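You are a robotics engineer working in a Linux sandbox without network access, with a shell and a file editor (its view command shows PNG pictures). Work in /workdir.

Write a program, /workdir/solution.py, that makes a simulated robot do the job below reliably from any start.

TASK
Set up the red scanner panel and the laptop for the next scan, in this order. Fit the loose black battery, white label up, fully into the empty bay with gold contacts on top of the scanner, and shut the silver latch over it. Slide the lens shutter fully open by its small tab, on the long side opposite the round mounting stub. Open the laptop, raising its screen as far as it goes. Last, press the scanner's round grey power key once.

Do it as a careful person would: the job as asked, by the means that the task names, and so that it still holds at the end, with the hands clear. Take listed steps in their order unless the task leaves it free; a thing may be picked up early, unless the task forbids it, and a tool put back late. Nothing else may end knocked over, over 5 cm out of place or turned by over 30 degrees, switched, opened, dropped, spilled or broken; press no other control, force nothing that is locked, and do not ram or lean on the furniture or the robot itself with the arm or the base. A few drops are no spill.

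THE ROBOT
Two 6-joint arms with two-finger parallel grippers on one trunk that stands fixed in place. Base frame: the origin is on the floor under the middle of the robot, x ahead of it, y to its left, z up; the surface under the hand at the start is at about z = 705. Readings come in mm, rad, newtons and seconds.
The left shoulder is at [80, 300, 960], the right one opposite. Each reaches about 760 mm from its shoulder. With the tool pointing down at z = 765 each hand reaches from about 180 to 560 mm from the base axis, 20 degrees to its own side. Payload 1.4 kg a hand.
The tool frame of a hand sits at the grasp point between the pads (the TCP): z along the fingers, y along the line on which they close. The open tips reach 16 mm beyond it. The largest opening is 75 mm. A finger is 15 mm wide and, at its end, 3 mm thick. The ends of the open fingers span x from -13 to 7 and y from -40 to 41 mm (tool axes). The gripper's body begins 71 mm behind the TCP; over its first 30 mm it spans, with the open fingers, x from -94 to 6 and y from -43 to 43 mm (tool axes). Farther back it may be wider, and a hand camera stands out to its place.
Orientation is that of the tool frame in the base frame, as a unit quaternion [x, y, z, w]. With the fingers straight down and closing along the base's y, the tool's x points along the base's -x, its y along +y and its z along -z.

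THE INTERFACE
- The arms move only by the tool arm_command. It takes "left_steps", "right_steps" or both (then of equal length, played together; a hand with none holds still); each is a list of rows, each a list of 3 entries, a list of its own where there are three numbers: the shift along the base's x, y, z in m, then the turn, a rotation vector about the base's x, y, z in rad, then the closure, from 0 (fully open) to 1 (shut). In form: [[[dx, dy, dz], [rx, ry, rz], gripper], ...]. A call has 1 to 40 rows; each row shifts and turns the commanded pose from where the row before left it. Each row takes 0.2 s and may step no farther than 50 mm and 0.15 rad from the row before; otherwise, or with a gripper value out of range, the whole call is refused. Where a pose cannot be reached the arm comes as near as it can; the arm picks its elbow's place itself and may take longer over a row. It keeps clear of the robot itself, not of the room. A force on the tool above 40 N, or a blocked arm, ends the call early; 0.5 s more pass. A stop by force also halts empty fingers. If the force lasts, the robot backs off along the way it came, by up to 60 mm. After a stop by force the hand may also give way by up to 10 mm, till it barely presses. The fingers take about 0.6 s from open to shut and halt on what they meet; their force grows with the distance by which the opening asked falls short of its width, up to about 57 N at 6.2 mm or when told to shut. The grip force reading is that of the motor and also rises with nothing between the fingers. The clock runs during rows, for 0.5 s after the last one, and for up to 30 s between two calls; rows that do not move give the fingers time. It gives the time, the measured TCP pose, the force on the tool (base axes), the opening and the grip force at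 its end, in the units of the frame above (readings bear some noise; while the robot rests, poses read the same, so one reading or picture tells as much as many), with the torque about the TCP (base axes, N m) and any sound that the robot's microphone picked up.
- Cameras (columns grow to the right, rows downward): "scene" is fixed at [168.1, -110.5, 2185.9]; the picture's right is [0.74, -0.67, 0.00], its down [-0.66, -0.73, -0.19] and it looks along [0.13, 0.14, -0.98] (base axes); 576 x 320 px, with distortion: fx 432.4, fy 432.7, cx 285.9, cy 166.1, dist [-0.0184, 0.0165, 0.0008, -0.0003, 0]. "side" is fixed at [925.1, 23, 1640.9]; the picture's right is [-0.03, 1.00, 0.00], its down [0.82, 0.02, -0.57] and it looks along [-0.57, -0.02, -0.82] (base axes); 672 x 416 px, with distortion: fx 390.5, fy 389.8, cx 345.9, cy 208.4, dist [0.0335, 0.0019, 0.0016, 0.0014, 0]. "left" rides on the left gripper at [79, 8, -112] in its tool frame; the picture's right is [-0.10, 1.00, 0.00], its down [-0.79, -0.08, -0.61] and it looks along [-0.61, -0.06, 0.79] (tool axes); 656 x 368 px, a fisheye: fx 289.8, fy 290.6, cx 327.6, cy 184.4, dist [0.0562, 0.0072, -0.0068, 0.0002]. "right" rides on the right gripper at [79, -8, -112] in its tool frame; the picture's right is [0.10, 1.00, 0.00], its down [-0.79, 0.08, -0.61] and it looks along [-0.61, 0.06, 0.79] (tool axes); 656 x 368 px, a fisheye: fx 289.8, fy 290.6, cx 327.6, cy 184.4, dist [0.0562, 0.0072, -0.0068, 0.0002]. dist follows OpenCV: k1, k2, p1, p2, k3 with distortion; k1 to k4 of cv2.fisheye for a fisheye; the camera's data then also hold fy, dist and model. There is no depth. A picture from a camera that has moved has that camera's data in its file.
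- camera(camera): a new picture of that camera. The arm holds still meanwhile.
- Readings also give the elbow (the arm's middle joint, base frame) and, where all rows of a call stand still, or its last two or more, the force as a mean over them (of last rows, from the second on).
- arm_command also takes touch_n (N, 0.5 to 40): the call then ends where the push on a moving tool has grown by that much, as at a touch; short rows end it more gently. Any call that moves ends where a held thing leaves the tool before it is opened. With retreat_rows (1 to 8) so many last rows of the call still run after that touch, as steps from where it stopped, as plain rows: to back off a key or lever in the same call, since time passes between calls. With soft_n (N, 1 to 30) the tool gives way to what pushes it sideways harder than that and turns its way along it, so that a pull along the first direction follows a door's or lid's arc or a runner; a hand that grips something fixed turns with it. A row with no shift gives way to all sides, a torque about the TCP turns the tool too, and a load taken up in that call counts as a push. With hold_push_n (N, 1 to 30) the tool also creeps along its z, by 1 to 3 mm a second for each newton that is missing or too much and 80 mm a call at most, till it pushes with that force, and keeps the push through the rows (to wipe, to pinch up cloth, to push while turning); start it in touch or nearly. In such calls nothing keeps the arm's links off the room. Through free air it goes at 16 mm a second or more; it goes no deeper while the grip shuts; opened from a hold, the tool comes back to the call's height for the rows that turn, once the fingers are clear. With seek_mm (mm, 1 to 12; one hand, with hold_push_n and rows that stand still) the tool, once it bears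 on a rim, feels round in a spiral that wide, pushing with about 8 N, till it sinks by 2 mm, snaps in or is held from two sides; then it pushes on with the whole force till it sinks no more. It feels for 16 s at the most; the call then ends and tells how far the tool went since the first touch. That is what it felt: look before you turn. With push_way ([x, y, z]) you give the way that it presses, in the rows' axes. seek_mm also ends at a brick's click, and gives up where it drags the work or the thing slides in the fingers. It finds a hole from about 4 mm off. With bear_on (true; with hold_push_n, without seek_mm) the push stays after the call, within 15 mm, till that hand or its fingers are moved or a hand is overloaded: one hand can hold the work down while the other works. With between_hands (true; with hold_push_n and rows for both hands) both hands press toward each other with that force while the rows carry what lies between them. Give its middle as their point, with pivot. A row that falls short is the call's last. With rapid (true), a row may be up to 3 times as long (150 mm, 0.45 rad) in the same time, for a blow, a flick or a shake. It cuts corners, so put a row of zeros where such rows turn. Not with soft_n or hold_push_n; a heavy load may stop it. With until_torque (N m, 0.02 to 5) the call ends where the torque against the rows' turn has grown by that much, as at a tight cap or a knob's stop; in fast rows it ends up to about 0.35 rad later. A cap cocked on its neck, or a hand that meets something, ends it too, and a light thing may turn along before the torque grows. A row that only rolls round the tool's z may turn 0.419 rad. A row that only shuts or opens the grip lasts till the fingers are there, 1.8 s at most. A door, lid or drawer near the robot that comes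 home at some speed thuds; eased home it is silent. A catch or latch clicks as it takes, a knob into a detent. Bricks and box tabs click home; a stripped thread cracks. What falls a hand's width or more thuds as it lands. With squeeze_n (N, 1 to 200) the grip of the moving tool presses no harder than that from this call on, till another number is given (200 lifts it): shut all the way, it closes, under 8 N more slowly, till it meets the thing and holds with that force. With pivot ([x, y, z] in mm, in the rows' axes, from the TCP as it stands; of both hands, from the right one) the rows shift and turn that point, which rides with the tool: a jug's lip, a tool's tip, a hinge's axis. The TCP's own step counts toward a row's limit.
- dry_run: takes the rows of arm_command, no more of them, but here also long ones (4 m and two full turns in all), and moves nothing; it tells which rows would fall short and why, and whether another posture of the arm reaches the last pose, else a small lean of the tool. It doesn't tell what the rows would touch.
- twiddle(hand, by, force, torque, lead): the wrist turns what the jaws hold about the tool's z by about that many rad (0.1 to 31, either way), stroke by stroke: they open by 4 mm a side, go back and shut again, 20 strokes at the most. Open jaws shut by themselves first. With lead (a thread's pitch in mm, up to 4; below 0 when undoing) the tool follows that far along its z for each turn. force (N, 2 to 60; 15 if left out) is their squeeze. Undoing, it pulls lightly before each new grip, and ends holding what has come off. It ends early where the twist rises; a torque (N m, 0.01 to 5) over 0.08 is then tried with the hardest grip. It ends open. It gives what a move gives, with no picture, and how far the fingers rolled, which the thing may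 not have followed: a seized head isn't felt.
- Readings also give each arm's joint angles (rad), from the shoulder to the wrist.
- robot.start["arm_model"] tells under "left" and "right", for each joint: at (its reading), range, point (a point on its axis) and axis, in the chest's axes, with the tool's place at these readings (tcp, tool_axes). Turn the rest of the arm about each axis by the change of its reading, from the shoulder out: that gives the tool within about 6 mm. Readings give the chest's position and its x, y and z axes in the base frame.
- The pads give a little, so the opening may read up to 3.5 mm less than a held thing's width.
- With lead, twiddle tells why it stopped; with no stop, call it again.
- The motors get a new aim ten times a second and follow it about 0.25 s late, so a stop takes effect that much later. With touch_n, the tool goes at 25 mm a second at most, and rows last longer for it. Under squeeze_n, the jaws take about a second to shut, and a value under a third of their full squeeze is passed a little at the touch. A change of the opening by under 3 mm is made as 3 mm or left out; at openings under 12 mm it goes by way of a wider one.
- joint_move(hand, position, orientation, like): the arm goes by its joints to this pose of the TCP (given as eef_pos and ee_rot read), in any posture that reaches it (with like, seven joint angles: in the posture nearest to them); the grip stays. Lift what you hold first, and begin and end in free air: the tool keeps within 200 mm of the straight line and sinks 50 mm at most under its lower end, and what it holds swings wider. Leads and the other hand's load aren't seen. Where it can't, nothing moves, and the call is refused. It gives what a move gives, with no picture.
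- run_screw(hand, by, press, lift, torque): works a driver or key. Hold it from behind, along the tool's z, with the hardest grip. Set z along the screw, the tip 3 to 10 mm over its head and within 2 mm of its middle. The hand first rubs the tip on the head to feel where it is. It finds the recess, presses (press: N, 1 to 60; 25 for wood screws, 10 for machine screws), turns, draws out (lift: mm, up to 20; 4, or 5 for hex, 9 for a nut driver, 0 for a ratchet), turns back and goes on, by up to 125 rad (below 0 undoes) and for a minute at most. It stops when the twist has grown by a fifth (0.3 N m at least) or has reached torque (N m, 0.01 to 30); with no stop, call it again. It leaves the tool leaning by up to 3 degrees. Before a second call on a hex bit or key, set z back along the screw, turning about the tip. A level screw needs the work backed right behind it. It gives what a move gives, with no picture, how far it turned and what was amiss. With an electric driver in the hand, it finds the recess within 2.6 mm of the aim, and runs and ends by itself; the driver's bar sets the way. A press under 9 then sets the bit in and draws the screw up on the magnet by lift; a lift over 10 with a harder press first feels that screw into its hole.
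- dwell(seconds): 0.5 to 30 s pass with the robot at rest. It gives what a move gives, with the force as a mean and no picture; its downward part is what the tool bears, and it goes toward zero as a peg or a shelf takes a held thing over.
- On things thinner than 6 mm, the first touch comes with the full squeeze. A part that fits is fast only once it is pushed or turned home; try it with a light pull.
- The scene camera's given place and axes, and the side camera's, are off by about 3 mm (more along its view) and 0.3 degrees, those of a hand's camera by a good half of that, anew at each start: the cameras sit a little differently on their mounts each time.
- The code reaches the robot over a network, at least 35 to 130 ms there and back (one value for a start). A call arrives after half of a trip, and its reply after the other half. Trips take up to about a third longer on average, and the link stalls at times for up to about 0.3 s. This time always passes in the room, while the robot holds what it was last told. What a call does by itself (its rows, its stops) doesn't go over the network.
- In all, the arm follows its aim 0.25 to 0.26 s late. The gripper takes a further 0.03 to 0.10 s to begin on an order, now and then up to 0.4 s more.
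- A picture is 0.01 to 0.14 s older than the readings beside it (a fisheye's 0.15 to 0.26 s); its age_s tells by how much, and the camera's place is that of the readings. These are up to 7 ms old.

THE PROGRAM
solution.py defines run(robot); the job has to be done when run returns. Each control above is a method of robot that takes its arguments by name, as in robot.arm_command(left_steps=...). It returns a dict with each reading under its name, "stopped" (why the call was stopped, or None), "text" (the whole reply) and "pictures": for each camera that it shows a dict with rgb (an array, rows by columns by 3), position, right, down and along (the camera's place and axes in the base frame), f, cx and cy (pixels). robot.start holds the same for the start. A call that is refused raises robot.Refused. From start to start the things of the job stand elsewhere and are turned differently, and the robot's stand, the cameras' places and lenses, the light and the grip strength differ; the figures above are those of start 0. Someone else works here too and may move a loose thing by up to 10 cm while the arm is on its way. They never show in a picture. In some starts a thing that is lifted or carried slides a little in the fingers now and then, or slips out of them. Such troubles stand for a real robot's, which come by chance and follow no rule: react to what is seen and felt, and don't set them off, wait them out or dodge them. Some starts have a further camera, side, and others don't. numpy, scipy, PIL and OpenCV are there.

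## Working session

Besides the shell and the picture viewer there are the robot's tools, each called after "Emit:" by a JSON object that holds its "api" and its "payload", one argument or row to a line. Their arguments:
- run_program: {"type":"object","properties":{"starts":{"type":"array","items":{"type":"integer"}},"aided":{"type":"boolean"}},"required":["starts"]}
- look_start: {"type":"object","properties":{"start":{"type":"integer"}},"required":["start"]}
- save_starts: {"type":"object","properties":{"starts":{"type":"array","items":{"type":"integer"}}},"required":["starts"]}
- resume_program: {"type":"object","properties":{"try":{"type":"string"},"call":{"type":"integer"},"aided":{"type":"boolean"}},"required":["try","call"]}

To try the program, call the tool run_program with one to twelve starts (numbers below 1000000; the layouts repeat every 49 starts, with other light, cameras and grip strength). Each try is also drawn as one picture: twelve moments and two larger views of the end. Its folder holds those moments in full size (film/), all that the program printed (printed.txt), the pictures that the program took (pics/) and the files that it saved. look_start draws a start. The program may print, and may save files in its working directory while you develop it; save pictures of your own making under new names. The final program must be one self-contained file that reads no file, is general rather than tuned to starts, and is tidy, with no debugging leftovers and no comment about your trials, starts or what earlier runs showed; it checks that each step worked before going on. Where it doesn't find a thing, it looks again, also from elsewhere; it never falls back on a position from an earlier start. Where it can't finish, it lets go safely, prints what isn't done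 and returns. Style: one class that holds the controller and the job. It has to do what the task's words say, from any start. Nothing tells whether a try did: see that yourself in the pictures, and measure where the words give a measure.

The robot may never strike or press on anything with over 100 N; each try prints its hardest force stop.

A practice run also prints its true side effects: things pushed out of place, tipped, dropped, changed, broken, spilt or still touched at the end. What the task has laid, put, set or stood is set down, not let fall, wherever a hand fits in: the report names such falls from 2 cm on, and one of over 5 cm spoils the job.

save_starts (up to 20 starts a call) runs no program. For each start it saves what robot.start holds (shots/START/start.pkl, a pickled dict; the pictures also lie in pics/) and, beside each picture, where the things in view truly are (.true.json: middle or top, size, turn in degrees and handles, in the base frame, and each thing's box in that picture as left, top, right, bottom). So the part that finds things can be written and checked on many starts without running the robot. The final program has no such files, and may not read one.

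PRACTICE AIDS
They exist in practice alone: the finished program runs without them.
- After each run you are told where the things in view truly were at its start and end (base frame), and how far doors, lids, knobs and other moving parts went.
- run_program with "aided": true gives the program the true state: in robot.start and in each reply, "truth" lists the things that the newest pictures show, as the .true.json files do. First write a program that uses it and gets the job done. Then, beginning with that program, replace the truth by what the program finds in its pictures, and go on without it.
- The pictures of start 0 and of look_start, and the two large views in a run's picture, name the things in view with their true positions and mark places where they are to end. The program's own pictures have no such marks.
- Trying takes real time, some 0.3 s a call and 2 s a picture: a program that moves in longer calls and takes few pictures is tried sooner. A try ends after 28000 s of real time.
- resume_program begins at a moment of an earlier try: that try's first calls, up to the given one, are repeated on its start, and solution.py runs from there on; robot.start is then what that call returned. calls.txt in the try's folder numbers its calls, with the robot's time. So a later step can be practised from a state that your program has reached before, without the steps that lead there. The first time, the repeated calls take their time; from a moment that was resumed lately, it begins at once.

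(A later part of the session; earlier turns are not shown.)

Emit:
{"api": "run_program", "payload": {
  "starts": [17,18,27,29,34,47]
}}

```text
start 17: the program ran to its end; ended at 330 s after 213 calls; force stops 0; side effects: none; picture: runs/021_start17/film.png
truly, at the start (base frame, mm): red scanner panel middle [613.0, -125.0, 755.0], turned 178.0 degrees; battery latch middle [624.0, -178.0, 811.0], turned to 90.0 degrees (shut 0.0, open 90.0); lens shutter middle [488.0, -108.0, 742.0], slid to 0.0 (shut 0.0, open 34.0); laptop lid middle [410.0, 287.0, 815.0], turned to 30.0 degrees (shut 0.0, open 110.0); scanner power key middle [657.0, -4.0, 775.0], slid to -0.0 (shut 0.0, open 2.0); laptop space key middle [354.0, 248.0, 738.0], slid to -0.0 (shut 0.0, open 2.0); laptop middle [382.0, 264.0, 725.0], turned 3.0 degrees; laptop enter key middle [490.0, 292.0, 738.0], slid to -0.0 (shut 0.0, open 2.0); battery pack middle [350.0, -150.0, 720.0], turned 0.0 degrees; laptop power key middle [584.0, 384.0, 738.0], slid to -0.0 (shut 0.0, open 2.0); keyboard enter key middle [481.0, 575.0, 807.0], slid to -0.0 (shut 0.0, open 2.0); keyboard middle [407.0, 588.0, 798.0], turned 0.0 degrees; computer mouse middle [651.0, 563.0, 802.0], turned 8.0 degrees; scanner scan key middle [656.0, -44.0, 775.0], slid to -0.0 (shut 0.0, open 2.0); monitor middle [461.0, 769.0, 1022.0], turned -10.0 degrees
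truly, at the end (base frame, mm): red scanner panel middle [613.0, -112.0, 755.0], turned 175.0 degrees; battery latch middle [650.0, -200.0, 811.0], turned to 0.0 degrees (shut 0.0, open 90.0); lens shutter middle [486.0, -122.0, 742.0], slid to 34.0 (shut 0.0, open 34.0); laptop lid middle [401.0, 492.0, 848.0], turned to 130.0 degrees (shut 0.0, open 110.0); scanner power key middle [663.0, 7.0, 775.0], slid to -0.0 (shut 0.0, open 2.0); keyboard middle [407.0, 588.0, 798.0], turned 0.0 degrees; monitor middle [461.0, 769.0, 1022.0], turned -10.0 degrees; laptop escape key middle [234.0, 338.0, 738.0], slid to -0.0 (shut 0.0, open 2.0); laptop space key middle [354.0, 248.0, 738.0], slid to -0.0 (shut 0.0, open 2.0); laptop middle [381.0, 264.0, 725.0], turned 3.0 degrees
truly, parts that move: battery latch turns from 0 (shut) to 90 (open) degrees: 90 at the start, -0 to 90 on the way, 0 at the end; lens shutter slides from 0 (shut) to 34 (open) mm: 0 at the start, 0 to 34 on the way, 34 at the end; laptop lid turns from 0 (shut) to 110 (open) degrees: 30 at the start, 30 to 130 on the way, 130 at the end; scanner power key slides from 0 (shut) to 2 (open) mm: -0 at the start, -0 to -0 on the way, -0 at the end; laptop space key slides from 0 (shut) to 2 (open) mm: -0 at the start, -0 to -0 on the way, -0 at the end; laptop enter key slides from 0 (shut) to 2 (open) mm: -0 at the start, -0 to -0 on the way, -0 at the end; laptop power key slides from 0 (shut) to 2 (open) mm: -0 at the start, -0 to -0 on the way, -0 at the end; keyboard enter key slides from 0 (shut) to 2 (open) mm: -0 at the start, -0 to -0 on the way, -0 at the end

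start 18: the program ran to its end; ended at 506 s after 272 calls; force stops 0; side effects: none; picture: runs/021_start18/film.png
truly, at the start (base frame, mm): red scanner panel middle [711.0, -145.0, 755.0], turned -162.0 degrees; battery latch middle [739.0, -191.0, 811.0], turned to 90.0 degrees (shut 0.0, open 90.0); lens shutter middle [587.0, -170.0, 742.0], slid to 0.0 (shut 0.0, open 34.0); laptop lid middle [510.0, 287.0, 815.0], turned to 30.0 degrees (shut 0.0, open 110.0); scanner power key middle [712.0, -17.0, 775.0], slid to -0.0 (shut 0.0, open 2.0); laptop space key middle [454.0, 248.0, 738.0], slid to -0.0 (shut 0.0, open 2.0); laptop middle [482.0, 264.0, 725.0], turned 3.0 degrees; battery pack middle [450.0, -150.0, 720.0], turned 0.0 degrees; laptop enter key middle [590.0, 292.0, 738.0], slid to -0.0 (shut 0.0, open 2.0); keyboard middle [507.0, 588.0, 798.0], turned 0.0 degrees; keyboard enter key middle [581.0, 575.0, 807.0], slid to -0.0 (shut 0.0, open 2.0); laptop cord middle [219.0, 166.0, 540.0]; scanner scan key middle [724.0, -55.0, 775.0], slid to -0.0 (shut 0.0, open 2.0)
truly, at the end (base frame, mm): red scanner panel middle [708.0, -139.0, 755.0], turned -166.0 degrees; battery latch middle [733.0, -187.0, 811.0], turned to 90.0 degrees (shut 0.0, open 90.0); lens shutter middle [583.0, -157.0, 742.0], slid to 0.0 (shut 0.0, open 34.0); laptop lid middle [510.0, 287.0, 815.0], turned to 30.0 degrees (shut 0.0, open 110.0); scanner power key middle [716.0, -11.0, 775.0], slid to -0.0 (shut 0.0, open 2.0); keyboard middle [507.0, 588.0, 798.0], turned 0.0 degrees; monitor middle [561.0, 769.0, 1022.0], turned -10.0 degrees; keyboard enter key middle [581.0, 575.0, 807.0], slid to -0.0 (shut 0.0, open 2.0)
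truly, parts that move: battery latch turns from 0 (shut) to 90 (open) degrees: 90 at the start, 90 to 90 on the way, 90 at the end; lens shutter slides from 0 (shut) to 34 (open) mm: 0 at the start, 0 to 0 on the way, 0 at the end; laptop lid turns from 0 (shut) to 110 (open) degrees: 30 at the start, 30 to 30 on the way, 30 at the end; scanner power key slides from 0 (shut) to 2 (open) mm: -0 at the start, -0 to -0 on the way, -0 at the end; laptop space key slides from 0 (shut) to 2 (open) mm: -0 at the start, -0 to -0 on the way, -0 at the end; laptop enter key slides from 0 (shut) to 2 (open) mm: -0 at the start, -0 to -0 on the way, -0 at the end; keyboard enter key slides from 0 (shut) to 2 (open) mm: -0 at the start, -0 to -0 on the way, -0 at the end; scanner scan key slides from 0 (shut) to 2 (open) mm: -0 at the start, -0 to -0 on the way, -0 at the end

start 27: the program ran to its end; ended at 193 s after 113 calls; force stops 0; side effects: none; picture: runs/021_start27/film.png
truly, at the start (base frame, mm): red scanner panel middle [668.0, -145.0, 755.0], turned 12.0 degrees; battery latch middle [646.0, -96.0, 811.0], turned to 90.0 degrees (shut 0.0, open 90.0); lens shutter middle [794.0, -133.0, 742.0], slid to 0.0 (shut 0.0, open 34.0); laptop lid middle [510.0, 287.0, 815.0], turned to 30.0 degrees (shut 0.0, open 110.0); scanner power key middle [654.0, -272.0, 775.0], slid to -0.0 (shut 0.0, open 2.0); laptop space key middle [454.0, 248.0, 738.0], slid to -0.0 (shut 0.0, open 2.0); laptop middle [482.0, 264.0, 725.0], turned 3.0 degrees; battery pack middle [450.0, -150.0, 720.0], turned 0.0 degrees; laptop enter key middle [590.0, 292.0, 738.0], slid to -0.0 (shut 0.0, open 2.0); scanner scan key middle [646.0, -233.0, 775.0], slid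 to -0.0 (shut 0.0, open 2.0); keyboard middle [507.0, 588.0, 798.0], turned 0.0 degrees; keyboard enter key middle [581.0, 575.0, 807.0], slid to -0.0 (shut 0.0, open 2.0); laptop cord middle [219.0, 166.0, 540.0]
truly, at the end (base frame, mm): red scanner panel middle [668.0, -145.0, 755.0], turned 12.0 degrees; battery latch middle [646.0, -96.0, 811.0], turned to 90.0 degrees (shut 0.0, open 90.0); lens shutter middle [794.0, -133.0, 742.0], slid to 0.0 (shut 0.0, open 34.0); laptop lid middle [510.0, 287.0, 815.0], turned to 30.0 degrees (shut 0.0, open 110.0); scanner power key middle [654.0, -272.0, 775.0], slid to -0.0 (shut 0.0, open 2.0); keyboard middle [507.0, 588.0, 798.0], turned 0.0 degrees; monitor middle [561.0, 769.0, 1022.0], turned -10.0 degrees; keyboard enter key middle [581.0, 575.0, 807.0], slid to -0.0 (shut 0.0, open 2.0)
truly, parts that move: battery latch turns from 0 (shut) to 90 (open) degrees: 90 at the start, 90 to 90 on the way, 90 at the end; lens shutter slides from 0 (shut) to 34 (open) mm: 0 at the start, 0 to 0 on the way, 0 at the end; laptop lid turns from 0 (shut) to 110 (open) degrees: 30 at the start, 30 to 30 on the way, 30 at the end; scanner power key slides from 0 (shut) to 2 (open) mm: -0 at the start, -0 to -0 on the way, -0 at the end; laptop space key slides from 0 (shut) to 2 (open) mm: -0 at the start, -0 to -0 on the way, -0 at the end; laptop enter key slides from 0 (shut) to 2 (open) mm: -0 at the start, -0 to -0 on the way, -0 at the end; scanner scan key slides from 0 (shut) to 2 (open) mm: -0 at the start, -0 to -0 on the way, -0 at the end; keyboard enter key slides from 0 (shut) to 2 (open) mm: -0 at the start, -0 to -0 on the way, -0 at the end

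start 29: the program ran to its end; ended at 572 s after 372 calls; force stops 0; side effects: none; picture: runs/021_start29/film.png
truly, at the start (base frame, mm): red scanner panel middle [701.0, -149.0, 755.0], turned 164.0 degrees; battery latch middle [699.0, -203.0, 811.0], turned to 90.0 degrees (shut 0.0, open 90.0); lens shutter middle [584.0, -102.0, 742.0], slid to 0.0 (shut 0.0, open 34.0); laptop lid middle [510.0, 287.0, 815.0], turned to 30.0 degrees (shut 0.0, open 110.0); scanner power key middle [773.0, -42.0, 775.0], slid to -0.0 (shut 0.0, open 2.0); laptop space key middle [454.0, 248.0, 738.0], slid to -0.0 (shut 0.0, open 2.0); laptop middle [482.0, 264.0, 725.0], turned 3.0 degrees; battery pack middle [450.0, -150.0, 720.0], turned 0.0 degrees; laptop enter key middle [590.0, 292.0, 738.0], slid to -0.0 (shut 0.0, open 2.0); keyboard middle [507.0, 588.0, 798.0], turned 0.0 degrees; laptop power key middle [684.0, 384.0, 738.0], slid to -0.0 (shut 0.0, open 2.0); keyboard enter key middle [581.0, 575.0, 807.0], slid to -0.0 (shut 0.0, open 2.0); laptop cord middle [219.0, 166.0, 540.0]; scanner scan key middle [762.0, -81.0, 775.0], slid to -0.0 (shut 0.0, open 2.0)
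truly, at the end (base frame, mm): red scanner panel middle [709.0, -140.0, 755.0], turned 164.0 degrees; battery latch middle [729.0, -234.0, 811.0], turned to 0.0 degrees (shut 0.0, open 90.0); lens shutter middle [582.0, -126.0, 742.0], slid to 34.0 (shut 0.0, open 34.0); laptop lid middle [501.0, 492.0, 848.0], turned to 130.0 degrees (shut 0.0, open 110.0); scanner power key middle [779.0, -33.0, 775.0], slid to -0.0 (shut 0.0, open 2.0); laptop escape key middle [334.0, 338.0, 738.0], slid to -0.0 (shut 0.0, open 2.0); keyboard middle [507.0, 588.0, 798.0], turned 0.0 degrees; monitor middle [561.0, 769.0, 1022.0], turned -10.0 degrees
truly, parts that move: battery latch turns from 0 (shut) to 90 (open) degrees: 90 at the start, -0 to 90 on the way, 0 at the end; lens shutter slides from 0 (shut) to 34 (open) mm: 0 at the start, 0 to 34 on the way, 34 at the end; laptop lid turns from 0 (shut) to 110 (open) degrees: 30 at the start, 30 to 130 on the way, 130 at the end; scanner power key slides from 0 (shut) to 2 (open) mm: -0 at the start, -0 to -0 on the way, -0 at the end; laptop space key slides from 0 (shut) to 2 (open) mm: -0 at the start, -0 to -0 on the way, -0 at the end; laptop enter key slides from 0 (shut) to 2 (open) mm: -0 at the start, -0 to -0 on the way, -0 at the end; laptop power key slides from 0 (shut) to 2 (open) mm: -0 at the start, -0 to -0 on the way, -0 at the end; keyboard enter key slides from 0 (shut) to 2 (open) mm: -0 at the start, -0 to -0 on the way, -0 at the end

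start 34: the program ran to its end; ended at 350 s after 188 calls; force stops 0; side effects: none; picture: runs/021_start34/film.png
truly, at the start (base frame, mm): red scanner panel middle [608.0, -133.0, 755.0], turned -135.0 degrees; battery latch middle [654.0, -162.0, 811.0], turned to 90.0 degrees (shut 0.0, open 90.0); lens shutter middle [510.0, -213.0, 742.0], slid to 0.0 (shut 0.0, open 34.0); laptop lid middle [410.0, 287.0, 815.0], turned to 30.0 degrees (shut 0.0, open 110.0); scanner power key middle [550.0, -19.0, 775.0], slid to -0.0 (shut 0.0, open 2.0); laptop space key middle [354.0, 248.0, 738.0], slid to -0.0 (shut 0.0, open 2.0); laptop middle [382.0, 264.0, 725.0], turned 3.0 degrees; laptop enter key middle [490.0, 292.0, 738.0], slid to -0.0 (shut 0.0, open 2.0); laptop escape key middle [234.0, 338.0, 738.0], slid to -0.0 (shut 0.0, open 2.0); battery pack middle [350.0, -150.0, 720.0], turned 0.0 degrees; laptop power key middle [584.0, 384.0, 738.0], slid to -0.0 (shut 0.0, open 2.0); keyboard enter key middle [481.0, 575.0, 807.0], slid to -0.0 (shut 0.0, open 2.0); keyboard middle [407.0, 588.0, 798.0], turned 0.0 degrees; scanner scan key middle [578.0, -47.0, 775.0], slid to -0.0 (shut 0.0, open 2.0); computer mouse middle [651.0, 563.0, 802.0], turned 8.0 degrees; monitor middle [461.0, 769.0, 1022.0], turned -10.0 degrees
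truly, at the end (base frame, mm): red scanner panel middle [605.0, -119.0, 755.0], turned -123.0 degrees; battery latch middle [655.0, -138.0, 811.0], turned to 90.0 degrees (shut 0.0, open 90.0); lens shutter middle [525.0, -217.0, 742.0], slid to 0.0 (shut 0.0, open 34.0); laptop lid middle [410.0, 287.0, 815.0], turned to 30.0 degrees (shut 0.0, open 110.0); scanner power key middle [524.0, -20.0, 775.0], slid to -0.0 (shut 0.0, open 2.0); keyboard middle [407.0, 588.0, 798.0], turned 0.0 degrees; monitor middle [461.0, 769.0, 1022.0], turned -10.0 degrees; laptop escape key middle [234.0, 338.0, 738.0], slid to -0.0 (shut 0.0, open 2.0); keyboard enter key middle [481.0, 575.0, 807.0], slid to -0.0 (shut 0.0, open 2.0); laptop space key middle [354.0, 248.0, 738.0], slid to -0.0 (shut 0.0, open 2.0); laptop middle [382.0, 264.0, 725.0], turned 3.0 degrees; video cord middle [292.0, 816.0, 790.0]
truly, parts that move: battery latch turns from 0 (shut) to 90 (open) degrees: 90 at the start, 90 to 90 on the way, 90 at the end; lens shutter slides from 0 (shut) to 34 (open) mm: 0 at the start, 0 to 0 on the way, 0 at the end; laptop lid turns from 0 (shut) to 110 (open) degrees: 30 at the start, 30 to 30 on the way, 30 at the end; scanner power key slides from 0 (shut) to 2 (open) mm: -0 at the start, -0 to -0 on the way, -0 at the end; laptop space key slides from 0 (shut) to 2 (open) mm: -0 at the start, -0 to -0 on the way, -0 at the end; laptop enter key slides from 0 (shut) to 2 (open) mm: -0 at the start, -0 to -0 on the way, -0 at the end; laptop escape key slides from 0 (shut) to 2 (open) mm: -0 at the start, -0 to -0 on the way, -0 at the end; laptop power key slides from 0 (shut) to 2 (open) mm: -0 at the start, -0 to -0 on the way, -0 at the end

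start 47: the program ran to its end; ended at 601 s after 396 calls; force stops 1, the hardest at 40 N; side effects: none; picture: runs/021_start47/film.png
truly, at the start (base frame, mm): red scanner panel middle [727.0, -144.0, 755.0], turned -179.0 degrees; battery latch middle [740.0, -197.0, 811.0], turned to 90.0 degrees (shut 0.0, open 90.0); lens shutter middle [602.0, -133.0, 742.0], slid to 0.0 (shut 0.0, open 34.0); laptop lid middle [510.0, 287.0, 815.0], turned to 30.0 degrees (shut 0.0, open 110.0); scanner power key middle [765.0, -22.0, 775.0], slid to -0.0 (shut 0.0, open 2.0); laptop space key middle [454.0, 248.0, 738.0], slid to -0.0 (shut 0.0, open 2.0); laptop middle [482.0, 264.0, 725.0], turned 3.0 degrees; battery pack middle [450.0, -150.0, 720.0], turned 0.0 degrees; laptop enter key middle [590.0, 292.0, 738.0], slid to -0.0 (shut 0.0, open 2.0); keyboard middle [507.0, 588.0, 798.0], turned 0.0 degrees; keyboard enter key middle [581.0, 575.0, 807.0], slid to -0.0 (shut 0.0, open 2.0); laptop cord middle [219.0, 166.0, 540.0]
truly, at the end (base frame, mm): red scanner panel middle [743.0, -148.0, 755.0], turned 173.0 degrees; battery latch middle [777.0, -237.0, 811.0], turned to 0.0 degrees (shut 0.0, open 90.0); lens shutter middle [616.0, -154.0, 742.0], slid to 34.0 (shut 0.0, open 34.0); laptop lid middle [511.0, 276.0, 792.0], turned to 19.5 degrees (shut 0.0, open 110.0); scanner power key middle [797.0, -31.0, 775.0], slid to -0.0 (shut 0.0, open 2.0); keyboard middle [507.0, 588.0, 798.0], turned 0.0 degrees; monitor middle [561.0, 769.0, 1022.0], turned -10.0 degrees; keyboard enter key middle [581.0, 575.0, 807.0], slid to -0.0 (shut 0.0, open 2.0)
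truly, parts that move: battery latch turns from 0 (shut) to 90 (open) degrees: 90 at the start, -0 to 90 on the way, 0 at the end; lens shutter slides from 0 (shut) to 34 (open) mm: 0 at the start, 0 to 34 on the way, 34 at the end; laptop lid turns from 0 (shut) to 110 (open) degrees: 30 at the start, 19.5 to 30 on the way, 19.5 at the end; scanner power key slides from 0 (shut) to 2 (open) mm: -0 at the start, -0 to -0 on the way, -0 at the end; laptop space key slides from 0 (shut) to 2 (open) mm: -0 at the start, -0 to -0 on the way, -0 at the end; laptop enter key slides from 0 (shut) to 2 (open) mm: -0 at the start, -0 to -0 on the way, -0 at the end; keyboard enter key slides from 0 (shut) to 2 (open) mm: -0 at the start, -0 to -0 on the way, -0 at the end; scanner scan key slides from 0 (shut) to 2 (open) mm: -0 at the start, -0 to -0 on the way, -0 at the end
```

```bash
cd /workdir; tools/lg 021_start17 021_start29; tools/pr 021_start17 | tail -12;
```

```text
/workdir/runs/021_start17
plan_drag 1.5s
drag scanner left hold [141.6  11.   50.3 163.1  -0.  -76.1] load [ 7.9 -8.8  4.7] to [ 20.7 -30.7   0.    0.    0.  -15.9] t14
  see 6 left ('scanner',) 0.66 77 False
dragged [ 17.7 -31.4  -0.7  -0.2   0.3 -12.8]; from home [ 17.7 -31.4  -0.7  -0.2   0.3 -12.8] t62
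pick right pitch -20 [ 0.  0. 29.] battery at [ 3.492e+02 -1.500e+02  7.050e+02 -0.000e+00  0.000e+00  3.000e-01]
  see 10 right ('scanner',) 0.00 0 False
  see 11 right ('scanner',) 0.00 0 False
DONE fit the battery t109
latch 90 t143
DONE shut the latch t143
shutter 35.0 t172
plan_drag 0.3s
drag scanner left hold [ 139.2   80.    51.8   73.3 -104.6  -66.7] load [-9.4  3.8  0. ] to [-26.3   6.5   0.    0.    0.   16.3] t172
  see 22 left ('scanner',) 0.85 23 False
dragged [-30.2   1.4   0.3   0.   -0.5   9.8]; from home [ -4.3 -16.6  -0.4  -0.5  -0.1  -2.9] t208
DONE open the shutter t208
  scan lid True 1.00 62 value 29.9
lid 29.9 laptop [377.5 273.  706.    0.    0.    2.3] t219
stroke right [30. 84.] [-124.  -242.    -6.3   10.7 -101.3 -144.4] t219
lid by tip 84.2 t255
  scan lid True 0.83 50 value 82.7
lid 82.7 laptop [378.  273.6 706.1   0.    0.    2.2] t260
stroke left [ 83. 133.] [-124.  -242.    -7.3  -48.1  -46.9 -161.7] t260
  see 33 side ('laptop',) 0.46 31 False
lid by tip 132.1 t295
  scan lid True 0.95 38 value 128.1
lid 128.1 laptop [378.2 274.4 705.9  -0.   -0.    2.3] t301
DONE open the laptop t301
display [0.14 0.18 0.43] t323
DONE press the power key t323
All is done.
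/workdir/runs/021_start29
  see 1 side ('laptop',) 0.00 0 False
  see 3 side ('laptop',) 0.00 0 False
plan_drag 1.8s
drag scanner left hold [142.4  11.   48.  155.9  -0.  -90. ] load [10.2 -7.4  5. ] to [ 34.8 -34.5   0.    0.    0.  -17.5] t14
  see 6 left ('scanner',) 0.00 0 False
dragged [ 36.2 -32.    0.2  -0.   -0.2 -15.1]; from home [ 36.2 -32.    0.2  -0.   -0.2 -15.1] t59
pick left pitch 50 [ 0. 10. 27.] battery at [ 4.508e+02 -1.531e+02  7.050e+02  0.000e+00  0.000e+00 -2.000e-01]
  see 9 left ('scanner',) 0.00 0 False
  see 10 left ('battery',) 0.00 0 False
  see 10 left ('battery',) 0.00 0 False
  see 10 left ('scanner',) 0.00 0 False
set down at [ 76.3 106.8  72.9   0.5   0.2 -90.3]
  see 11 left ('battery',) 0.00 0 False
  see 11 left ('battery',) 0.00 0 False
pick right pitch 50 [ 0.  0. 27.] battery at [ 5.538e+02 -1.733e+02  7.750e+02 -4.000e-01 -4.000e-01  5.910e+01]
  see 15 right ('battery',) 0.00 0 False
  see 15 right ('battery',) 0.00 0 False
  see 16 right ('battery',) 0.00 0 False
  see 16 right ('battery',) 0.00 0 False
  see 17 right ('battery',) 0.00 0 False
  see 17 right ('battery',) 0.00 0 False
  see 18 right ('battery',) 0.00 0 False
  see 18 right ('battery',) 0.00 0 False
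DONE fit the battery t133
latch 90 t165
DONE shut the latch t165
shutter 35.0 t197
plan_drag 0.2s
drag scanner right hold [ 139.2   90.    51.8  -73.3 -104.6   66.7] load [-9.4  3.8  0. ] to [-35.3   6.9   0.    0.    0.   21.7] t197
dragged [-46.5   5.    0.    0.2   0.1  14.3]; from home [-11.  -14.9  -0.3  -0.5   0.2  -0.3] t228
DONE open the shutter t228
  see 30 side ('laptop',) 0.00 0 False
  scan lid True 1.00 61 value 30.0
lid 30.0 laptop [481.8 264.7 704.9  -0.    0.    2.7] t231
stroke right [30. 94.] [-186.  -242.    -6.5   17.5   99.7  142.4] t231
  see 32 side ('laptop',) 0.00 0 False
lid by tip 93.9 t272
  scan lid False 0.77 46 value 93.9
  scan lid True 0.84 49 value 91.8
lid 91.8 laptop [481.  266.4 703.6  -0.    0.    2.6] t280
stroke left [ 92. 133.] [-186.  -210.    -5.4  -18.9  -35.5 -172.5] t280
  see 40 side ('laptop',) 0.11 4 False
lid by tip 132.9 t316
  scan lid True 0.91 39 value 129.2
lid 129.2 laptop [480.8 266.4 703.3  -0.    0.    2.5] t322
DONE open the laptop t322
plan_drag 0.1s
drag scanner left hold [ 111.1 -174.2   46.8 -106.5  -49.7   31.6] load [3.5 8.8 0. ] to [ 5.2 19.1  0.   0.   0.  13.3] t322
  see 44 left ('scanner',) 0.71 36 False
  see 45 left ('scanner',) 1.00 19 False
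  detect left scanner False
dragged [ 5.2 19.1 -0.   0.   0.  13.3]; from home [-4.1  5.4 -0.6 -0.3  0.3 13.1] t338
Mishap: a pose is out of reach
plan_drag 0.1s
drag scanner left hold [ 111.1 -174.2   46.8 -106.5  -49.7   31.6] load [3.5 8.8 0. ] to [ 5.2 19.1  0.   0.   0.  13.3] t356
  see 49 left ('scanner',) 0.65 34 False
  see 50 left ('scanner',) 0.94 17 False
  detect left scanner True
dragged [  0.3 -18.   -1.2   0.2  -0.1   0.3]; from home [ -7.3 -33.1  -0.1   0.   -0.    0.4] t373
plan_drag 0.1s
drag scanner left hold [ 111.1 -174.2   46.8 -106.5  -49.7   31.6] load [3.5 8.8 0. ] to [ 6.1 27.   0.   0.   0.  18.7] t373
  see 51 left ('scanner',) 0.71 35 False
  see 52 left ('scanner',) 1.00 21 False
  detect left scanner True
dragged [-0.3 20.1  0.   0.  -0.   0.3]; from home [ -7.7 -13.   -0.1   0.   -0.    0.8] t394
plan_drag 0.1s
drag scanner left hold [ 111.1 -174.2   46.8 -106.5  -49.7   31.6] load [3.5 8.8 0. ] to [ 5.2 19.1  0.   0.   0.  13.3] t394
  see 53 left ('scanner',) 0.73 38 False
  see 54 left ('scanner',) 0.95 18 False
  detect left scanner False
dragged [ 5.2 19.1  0.  -0.   0.  13.3]; from home [-2.8  6.1 -0.1  0.  -0.  14.1] t410
  see 55 right ('scanner',) 0.27 19 False
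  detect right scanner False
  see 56 right ('scanner',) 0.27 17 False
  detect right scanner False
display [-0.    0.    0.04] t442
display [-0.  0.  0.] t444
plan_drag 0.1s
drag scanner left hold [ 111.1 -174.2   46.8 -106.5  -49.7   31.6] load [3.5 8.8 0. ] to [ 5.2 19.1  0.   0.   0.  13.3] t444
  see 59 left ('scanner',) 0.71 37 False
  see 60 left ('scanner',) 0.95 21 False
  detect left scanner True
dragged [ -5.6 -21.2  -0.5   0.2  -0.   -0.4]; from home [-10.7 -32.5  -0.3  -0.   -0.   -0.1] t465
plan_drag 0.1s
drag scanner left hold [ 111.1 -174.2   46.8 -106.5  -49.7   31.6] load [3.5 8.8 0. ] to [ 6.2 30.9  0.   0.   0.  21.4] t465
  see 61 left ('scanner',) 0.69 34 False
  see 62 left ('scanner',) 1.00 19 False
  detect left scanner False
dragged [ 6.2 30.9  0.   0.  -0.  21.4]; from home [-4.5 -1.5 -0.3 -0.  -0.  21.2] t486
  see 63 left ('scanner',) 0.25 15 False
  detect left scanner False
  see 64 left ('scanner',) 0.17 8 False
  detect left scanner False
display [-0.01 -0.   -0.  ] t509
  see 66 left ('scanner',) 1.00 13 False
  detect left scanner False
display [-0.01 -0.01  0.  ] t516
plan_drag 0.1s
drag scanner left hold [ 111.1 -174.2   46.8 -106.5  -49.7   31.6] load [3.5 8.8 0. ] to [ 5.2 19.1  0.   0.   0.  13.3] t516
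  see 68 left ('scanner',) 0.95 21 False
  detect left scanner False
dragged [ 5.2 19.1  0.  -0.   0.  13.3]; from home [-5.4  7.9 -0.4 -0.3 -0.2 13.6] t532
  see 69 right ('scanner',) 0.41 27 False
  detect right scanner False
  see 70 right ('scanner',) 0.08 4 False
  detect right scanner False
display [-0. -0.  0.] t560
display [-0. -0.  0.] t567
Not done: press the power key
       laptop [378.2 274.4   2.3]
lid 128.1 laptop [378.2 274.4 705.9  -0.   -0.    2.3] t301
DONE open the laptop t301
  see 37 left ('scanner',) 0.70 37 True
  see 38 left ('scanner',) 0.69 35 True
key l t312 err [-1.4 -1.3  6. ] [ 0.   0.3 -0.1] F [-12.0, 4.0, 0.5] w 0.0 37.5
  HEARD 314.8 click
key l t315 err [ 1.3  1.2 -0.6] [-0.2  0.   0.1] F [8.4, -3.1, -4.6] w 0.0 38.5
  see 39 left ('scanner',) 0.91 80 True
display [0.14 0.18 0.43] t323
DONE press the power key t323
All is done.
```

```bash
cd /workdir; tools/lg 021_start18 021_start27 021_start34 | cut -c1-150 | head -150
```

```text
/workdir/runs/021_start18
plan_drag 12.9s
plan_drag 3.9s
drag scanner right hold [113.6 170.   46.8 125.9 -27.9 -69.3] load [ 3.5 -8.8  0. ] to [ -6.3 -76.3   0.    0.    0.  -53.4] t13
  see 5 right ('scanner',) 0.88 29 False
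  detect right scanner True
  see 6 right ('scanner',) 0.81 26 False
  see 7 right ('scanner',) 0.09 10 False
  detect right scanner True
dragged [ 6.4 -6.6  0.4 -0.   0.   0.3]; from home [ 6.4 -6.6  0.4 -0.   0.   0.3] t74
plan_drag 4.1s
drag scanner right hold [113.6 170.   46.8 125.9 -27.9 -69.3] load [ 3.5 -8.8  0. ] to [ -4.3 -72.8   0.    0.    0.  -50.7] t74
  see 8 right ('scanner',) 0.81 26 False
  see 9 right ('scanner',) 0.00 53 False
  detect right scanner True
dragged [-1.9 -8.2 -0.4  0.  -0.  -2.8]; from home [  4.6 -14.8   0.   -0.   -0.   -2.6] t120
plan_drag 4.9s
drag scanner right hold [111.1 172.8  46.8 124.3  -5.4 -58.4] load [ 3.5 -8.8  0. ] to [ -4.3 -72.8   0.    0.    0.  -50.7] t120
  see 11 right ('scanner',) 0.10 14 False
  detect right scanner True
dragged [3.1 0.3 0.3 0.  0.  0.1]; from home [  8.8 -11.9   0.4  -0.    0.   -2.6] t170
Mishap: the scanner is out of reach
plan_drag 12.3s
plan_drag 4.8s
drag scanner right hold [111.1 172.8  46.8 124.3  -5.4 -58.4] load [ 3.5 -8.8  0. ] to [ -4.3 -72.8   0.    0.    0.  -50.7] t177
  see 14 right ('scanner',) 0.00 0 False
  see 15 right ('scanner',) 0.11 14 False
  detect right scanner True
dragged [ 1.5 -0.2  0.3  0.  -0.  -0.2]; from home [ 8.2 -7.7  0.2  0.   0.  -2.4] t238
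plan_drag 5.9s
drag scanner right hold [111.1 172.8  46.8 124.3  -5.4 -58.4] load [ 3.5 -8.8  0. ] to [ -4.3 -72.8   0.    0.    0.  -50.7] t238
  see 16 right ('scanner',) 0.81 29 False
  see 17 right ('scanner',) 0.10 14 False
  detect right scanner True
dragged [ 0.  -0.4 -0.  -0.  -0.  -0.1]; from home [ 8.1 -8.2  0.2 -0.   0.  -2.5] t289
plan_drag 6.2s
drag scanner right hold [111.1 172.8  46.8 124.3  -5.4 -58.4] load [ 3.5 -8.8  0. ] to [ -4.3 -72.8   0.    0.    0.  -50.7] t289
  see 19 right ('scanner',) 0.09 13 False
  detect right scanner True
dragged [ 0.3  0.  -0.   0.   0.  -0.1]; from home [ 8.6 -8.   0.3  0.   0.  -2.7] t338
Mishap: the scanner is out of reach
plan_drag 14.8s
plan_drag 6.5s
drag scanner right hold [111.1 172.8  46.8 124.3  -5.4 -58.4] load [ 3.5 -8.8  0. ] to [ -4.3 -72.8   0.    0.    0.  -50.7] t345
  see 22 right ('scanner',) 0.84 26 False
  see 23 right ('scanner',) 0.10 14 False
  detect right scanner True
dragged [ 0.7 -0.4  0.2  0.  -0.  -0.2]; from home [ 8.2 -9.5  0.2 -0.  -0.  -2.6] t406
plan_drag 4.4s
drag scanner right hold [111.1 172.8  46.8 124.3  -5.4 -58.4] load [ 3.5 -8.8  0. ] to [ -4.3 -72.8   0.    0.    0.  -50.7] t406
  see 25 right ('scanner',) 0.09 13 False
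  detect right scanner True
dragged [ 0.3 -0.2 -0.   0.  -0.  -0. ]; from home [ 8.7 -9.6  0.2  0.  -0.  -2.7] t452
plan_drag 4.5s
drag scanner right hold [111.1 172.8  46.8 124.3  -5.4 -58.4] load [ 3.5 -8.8  0. ] to [ -4.3 -72.8   0.    0.    0.  -50.7] t452
  see 27 right ('scanner',) 0.09 13 False
  detect right scanner True
dragged [-3.5 -1.3 -0.3 -0.   0.  -0.2]; from home [  5.4 -10.5  -0.1   0.    0.   -2.9] t499
Mishap: the scanner is out of reach
Not done: fit the battery, shut the latch, open the shutter, open the laptop, press the power key
/workdir/runs/021_start27
pick left pitch 50 [ 0. 20. 27.] battery at [ 4.466e+02 -1.484e+02  7.050e+02  0.000e+00  0.000e+00 -1.000e-01]
  see 7 left ('scanner',) 0.00 0 False
  see 8 left ('battery',) 0.00 0 False
  see 8 left ('battery',) 0.00 0 False
  see 8 left ('scanner',) 0.00 0 False
  see 9 left ('battery',) 0.00 0 False
  see 9 left ('battery',) 0.00 0 False
  see 10 left ('battery',) 0.00 0 False
  see 10 left ('battery',) 0.00 0 False
  see 11 left ('battery',) 0.00 0 False
  see 11 left ('battery',) 0.00 0 False
Mishap: a pose is out of reach
pick left pitch 60 [ 0.  0. 26.] battery at [ 6.068e+02 -5.740e+01  7.734e+02 -7.000e-01 -1.100e+00  1.100e+01]
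  detect left battery False
  detect left battery False
pick left pitch 60 [ 0.  0. 26.] battery at [605.3 -53.3 776.1  -0.    0.   11.2]
  detect left battery False
  detect left battery False
pick left pitch 60 [ 0.  0. 26.] battery at [605.7 -53.3 776.1  -0.    0.   11.2]
  detect left battery False
  detect left battery False
pick left pitch 60 [ 0.  0. 26.] battery at [605.9 -53.5 776.1  -0.    0.   11.2]
  detect left battery False
  detect left battery False
pick left pitch 60 [ 0.  0. 26.] battery at [606.1 -53.5 776.1  -0.    0.   11.1]
  detect left battery False
  detect left battery False
pick left pitch 60 [ 0.  0. 26.] battery at [606.3 -53.5 776.1  -0.    0.   11. ]
  detect left battery False
  detect left battery False
pick left pitch 60 [ 0.  0. 26.] battery at [606.5 -53.5 776.1  -0.    0.   11.1]
  detect left battery False
  detect left battery False
pick left pitch 60 [ 0.  0. 26.] battery at [606.6 -53.5 776.1  -0.    0.   11.1]
  detect left battery False
  detect left battery False
Not done: fit the battery, shut the latch, open the shutter, open the laptop, press the power key
/workdir/runs/021_start34
plan_drag 5.8s
drag scanner left hold [ -77.8 -144.8   51.3 -107.3   82.3    7.3] load [ 7.6 -3.1  0. ] to [32.5 -4.7  0.   0.   0.  27.5] t13
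dragged [19.4  5.2  0.8 -0.1 -0.3  9.6]; from home [19.4  5.2  0.8 -0.1 -0.3  9.6] t64
plan_drag 7.0s
drag scanner left hold [ -79.  -142.3   51.3  -91.2   99.5   -2.4] load [ 7.6 -3.1  0. ] to [20.4 -4.8  0.   0.   0.  17.5] t64
dragged [22.8 11.8  0.2 -0.4 -0.1  7.8]; from home [40.8 20.7  1.  -0.7 -0.2 17.4] t103
plan_drag 4.1s
drag scanner right hold [ 138.3  135.7   51.8   56.3 -120.7  -76.9] load [-7.3  2.9  0. ] to [-13.1   3.7   0.    0.    0.   12.2] t103
  see 11 right ('scanner',) 1.00 15 False
dragged [-18.2  -3.    0.2  -0.1   0.1   7.4]; from home [23.3 12.9  1.3 -0.7 -0.1 24.9] t138
Mishap: the scanner is out of reach
plan_drag 7.5s
drag scanner left hold [ -81.9 -138.9   51.3 -114.3   80.1  -33.2] load [ 7.6 -3.1  0. ] to [14.5 -4.1  0.   0.   0.  12.5] t142
dragged [16.2  6.3  0.1 -0.2 -0.   6.2]; from home [36.3 26.5  0.4 -0.5 -0.3 30.7] t171
pick right pitch 50 [ 0.  0. 27.] battery at [ 353.4 -152.1  705.1    0.     0.     0. ]
  see 18 right ('scanner',) 0.00 0 False
  detect right battery False
  detect right battery False
pick right pitch 50 [ 0.  0. 27.] battery at [ 353.5 -155.3  705.     0.     0.    -0. ]
  see 21 right ('scanner',) 0.00 0 False
  detect right battery False
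  detect right battery False
pick right pitch 50 [ 0.  0. 27.] battery at [ 353.2 -155.9  705.    -0.     0.     0. ]
  see 24 right ('scanner',) 0.00 0 False
  detect right battery False
  detect right battery False
pick right pitch 50 [ 0.  0. 27.] battery at [ 353.1 -156.1  705.    -0.     0.     0. ]
  see 27 right ('scanner',) 0.00 0 False
  detect right battery False
  detect right battery False
pick right pitch 50 [ 0.  0. 27.] battery at [ 353.1 -156.   705.    -0.     0.    -0. ]
  see 30 right ('scanner',) 0.00 0 False
  detect right battery False
  detect right battery False
pick right pitch 50 [ 0.  0. 27.] battery at [ 353.2 -156.1  705.    -0.     0.     0. ]
  see 33 right ('scanner',) 0.00 0 False
  detect right battery False
  detect right battery False
pick right pitch 50 [ 0.  0. 27.] battery at [ 352.9 -156.2  705.    -0.     0.     0. ]
  see 36 right ('scanner',) 0.00 0 False
  detect right battery False
  detect right battery False
pick right pitch 50 [ 0.  0. 27.] battery at [ 3.532e+02 -1.562e+02  7.050e+02 -0.000e+00  0.000e+00  1.000e-01]
  see 39 right ('scanner',) 0.00 0 False
  detect right battery False
  detect right battery False
plan_drag 0.2s
drag scanner right hold [138.3 -70.   51.8  87.3 -87.3 -55.6] load [-10.  -4.   0.] to [-50.6  -7.4   0.    0.    0.  -27.3] t313
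  see 40 right ('scanner',) 0.71 32 False
dragged [-57.4  -5.7   0.4   0.1   0.3 -18.5]; from home [-7.4 -5.6 -0.1 -0.4 -0.1 12.5] t346
Not done: fit the battery, shut the latch, open the shutter, open the laptop, press the power key
```

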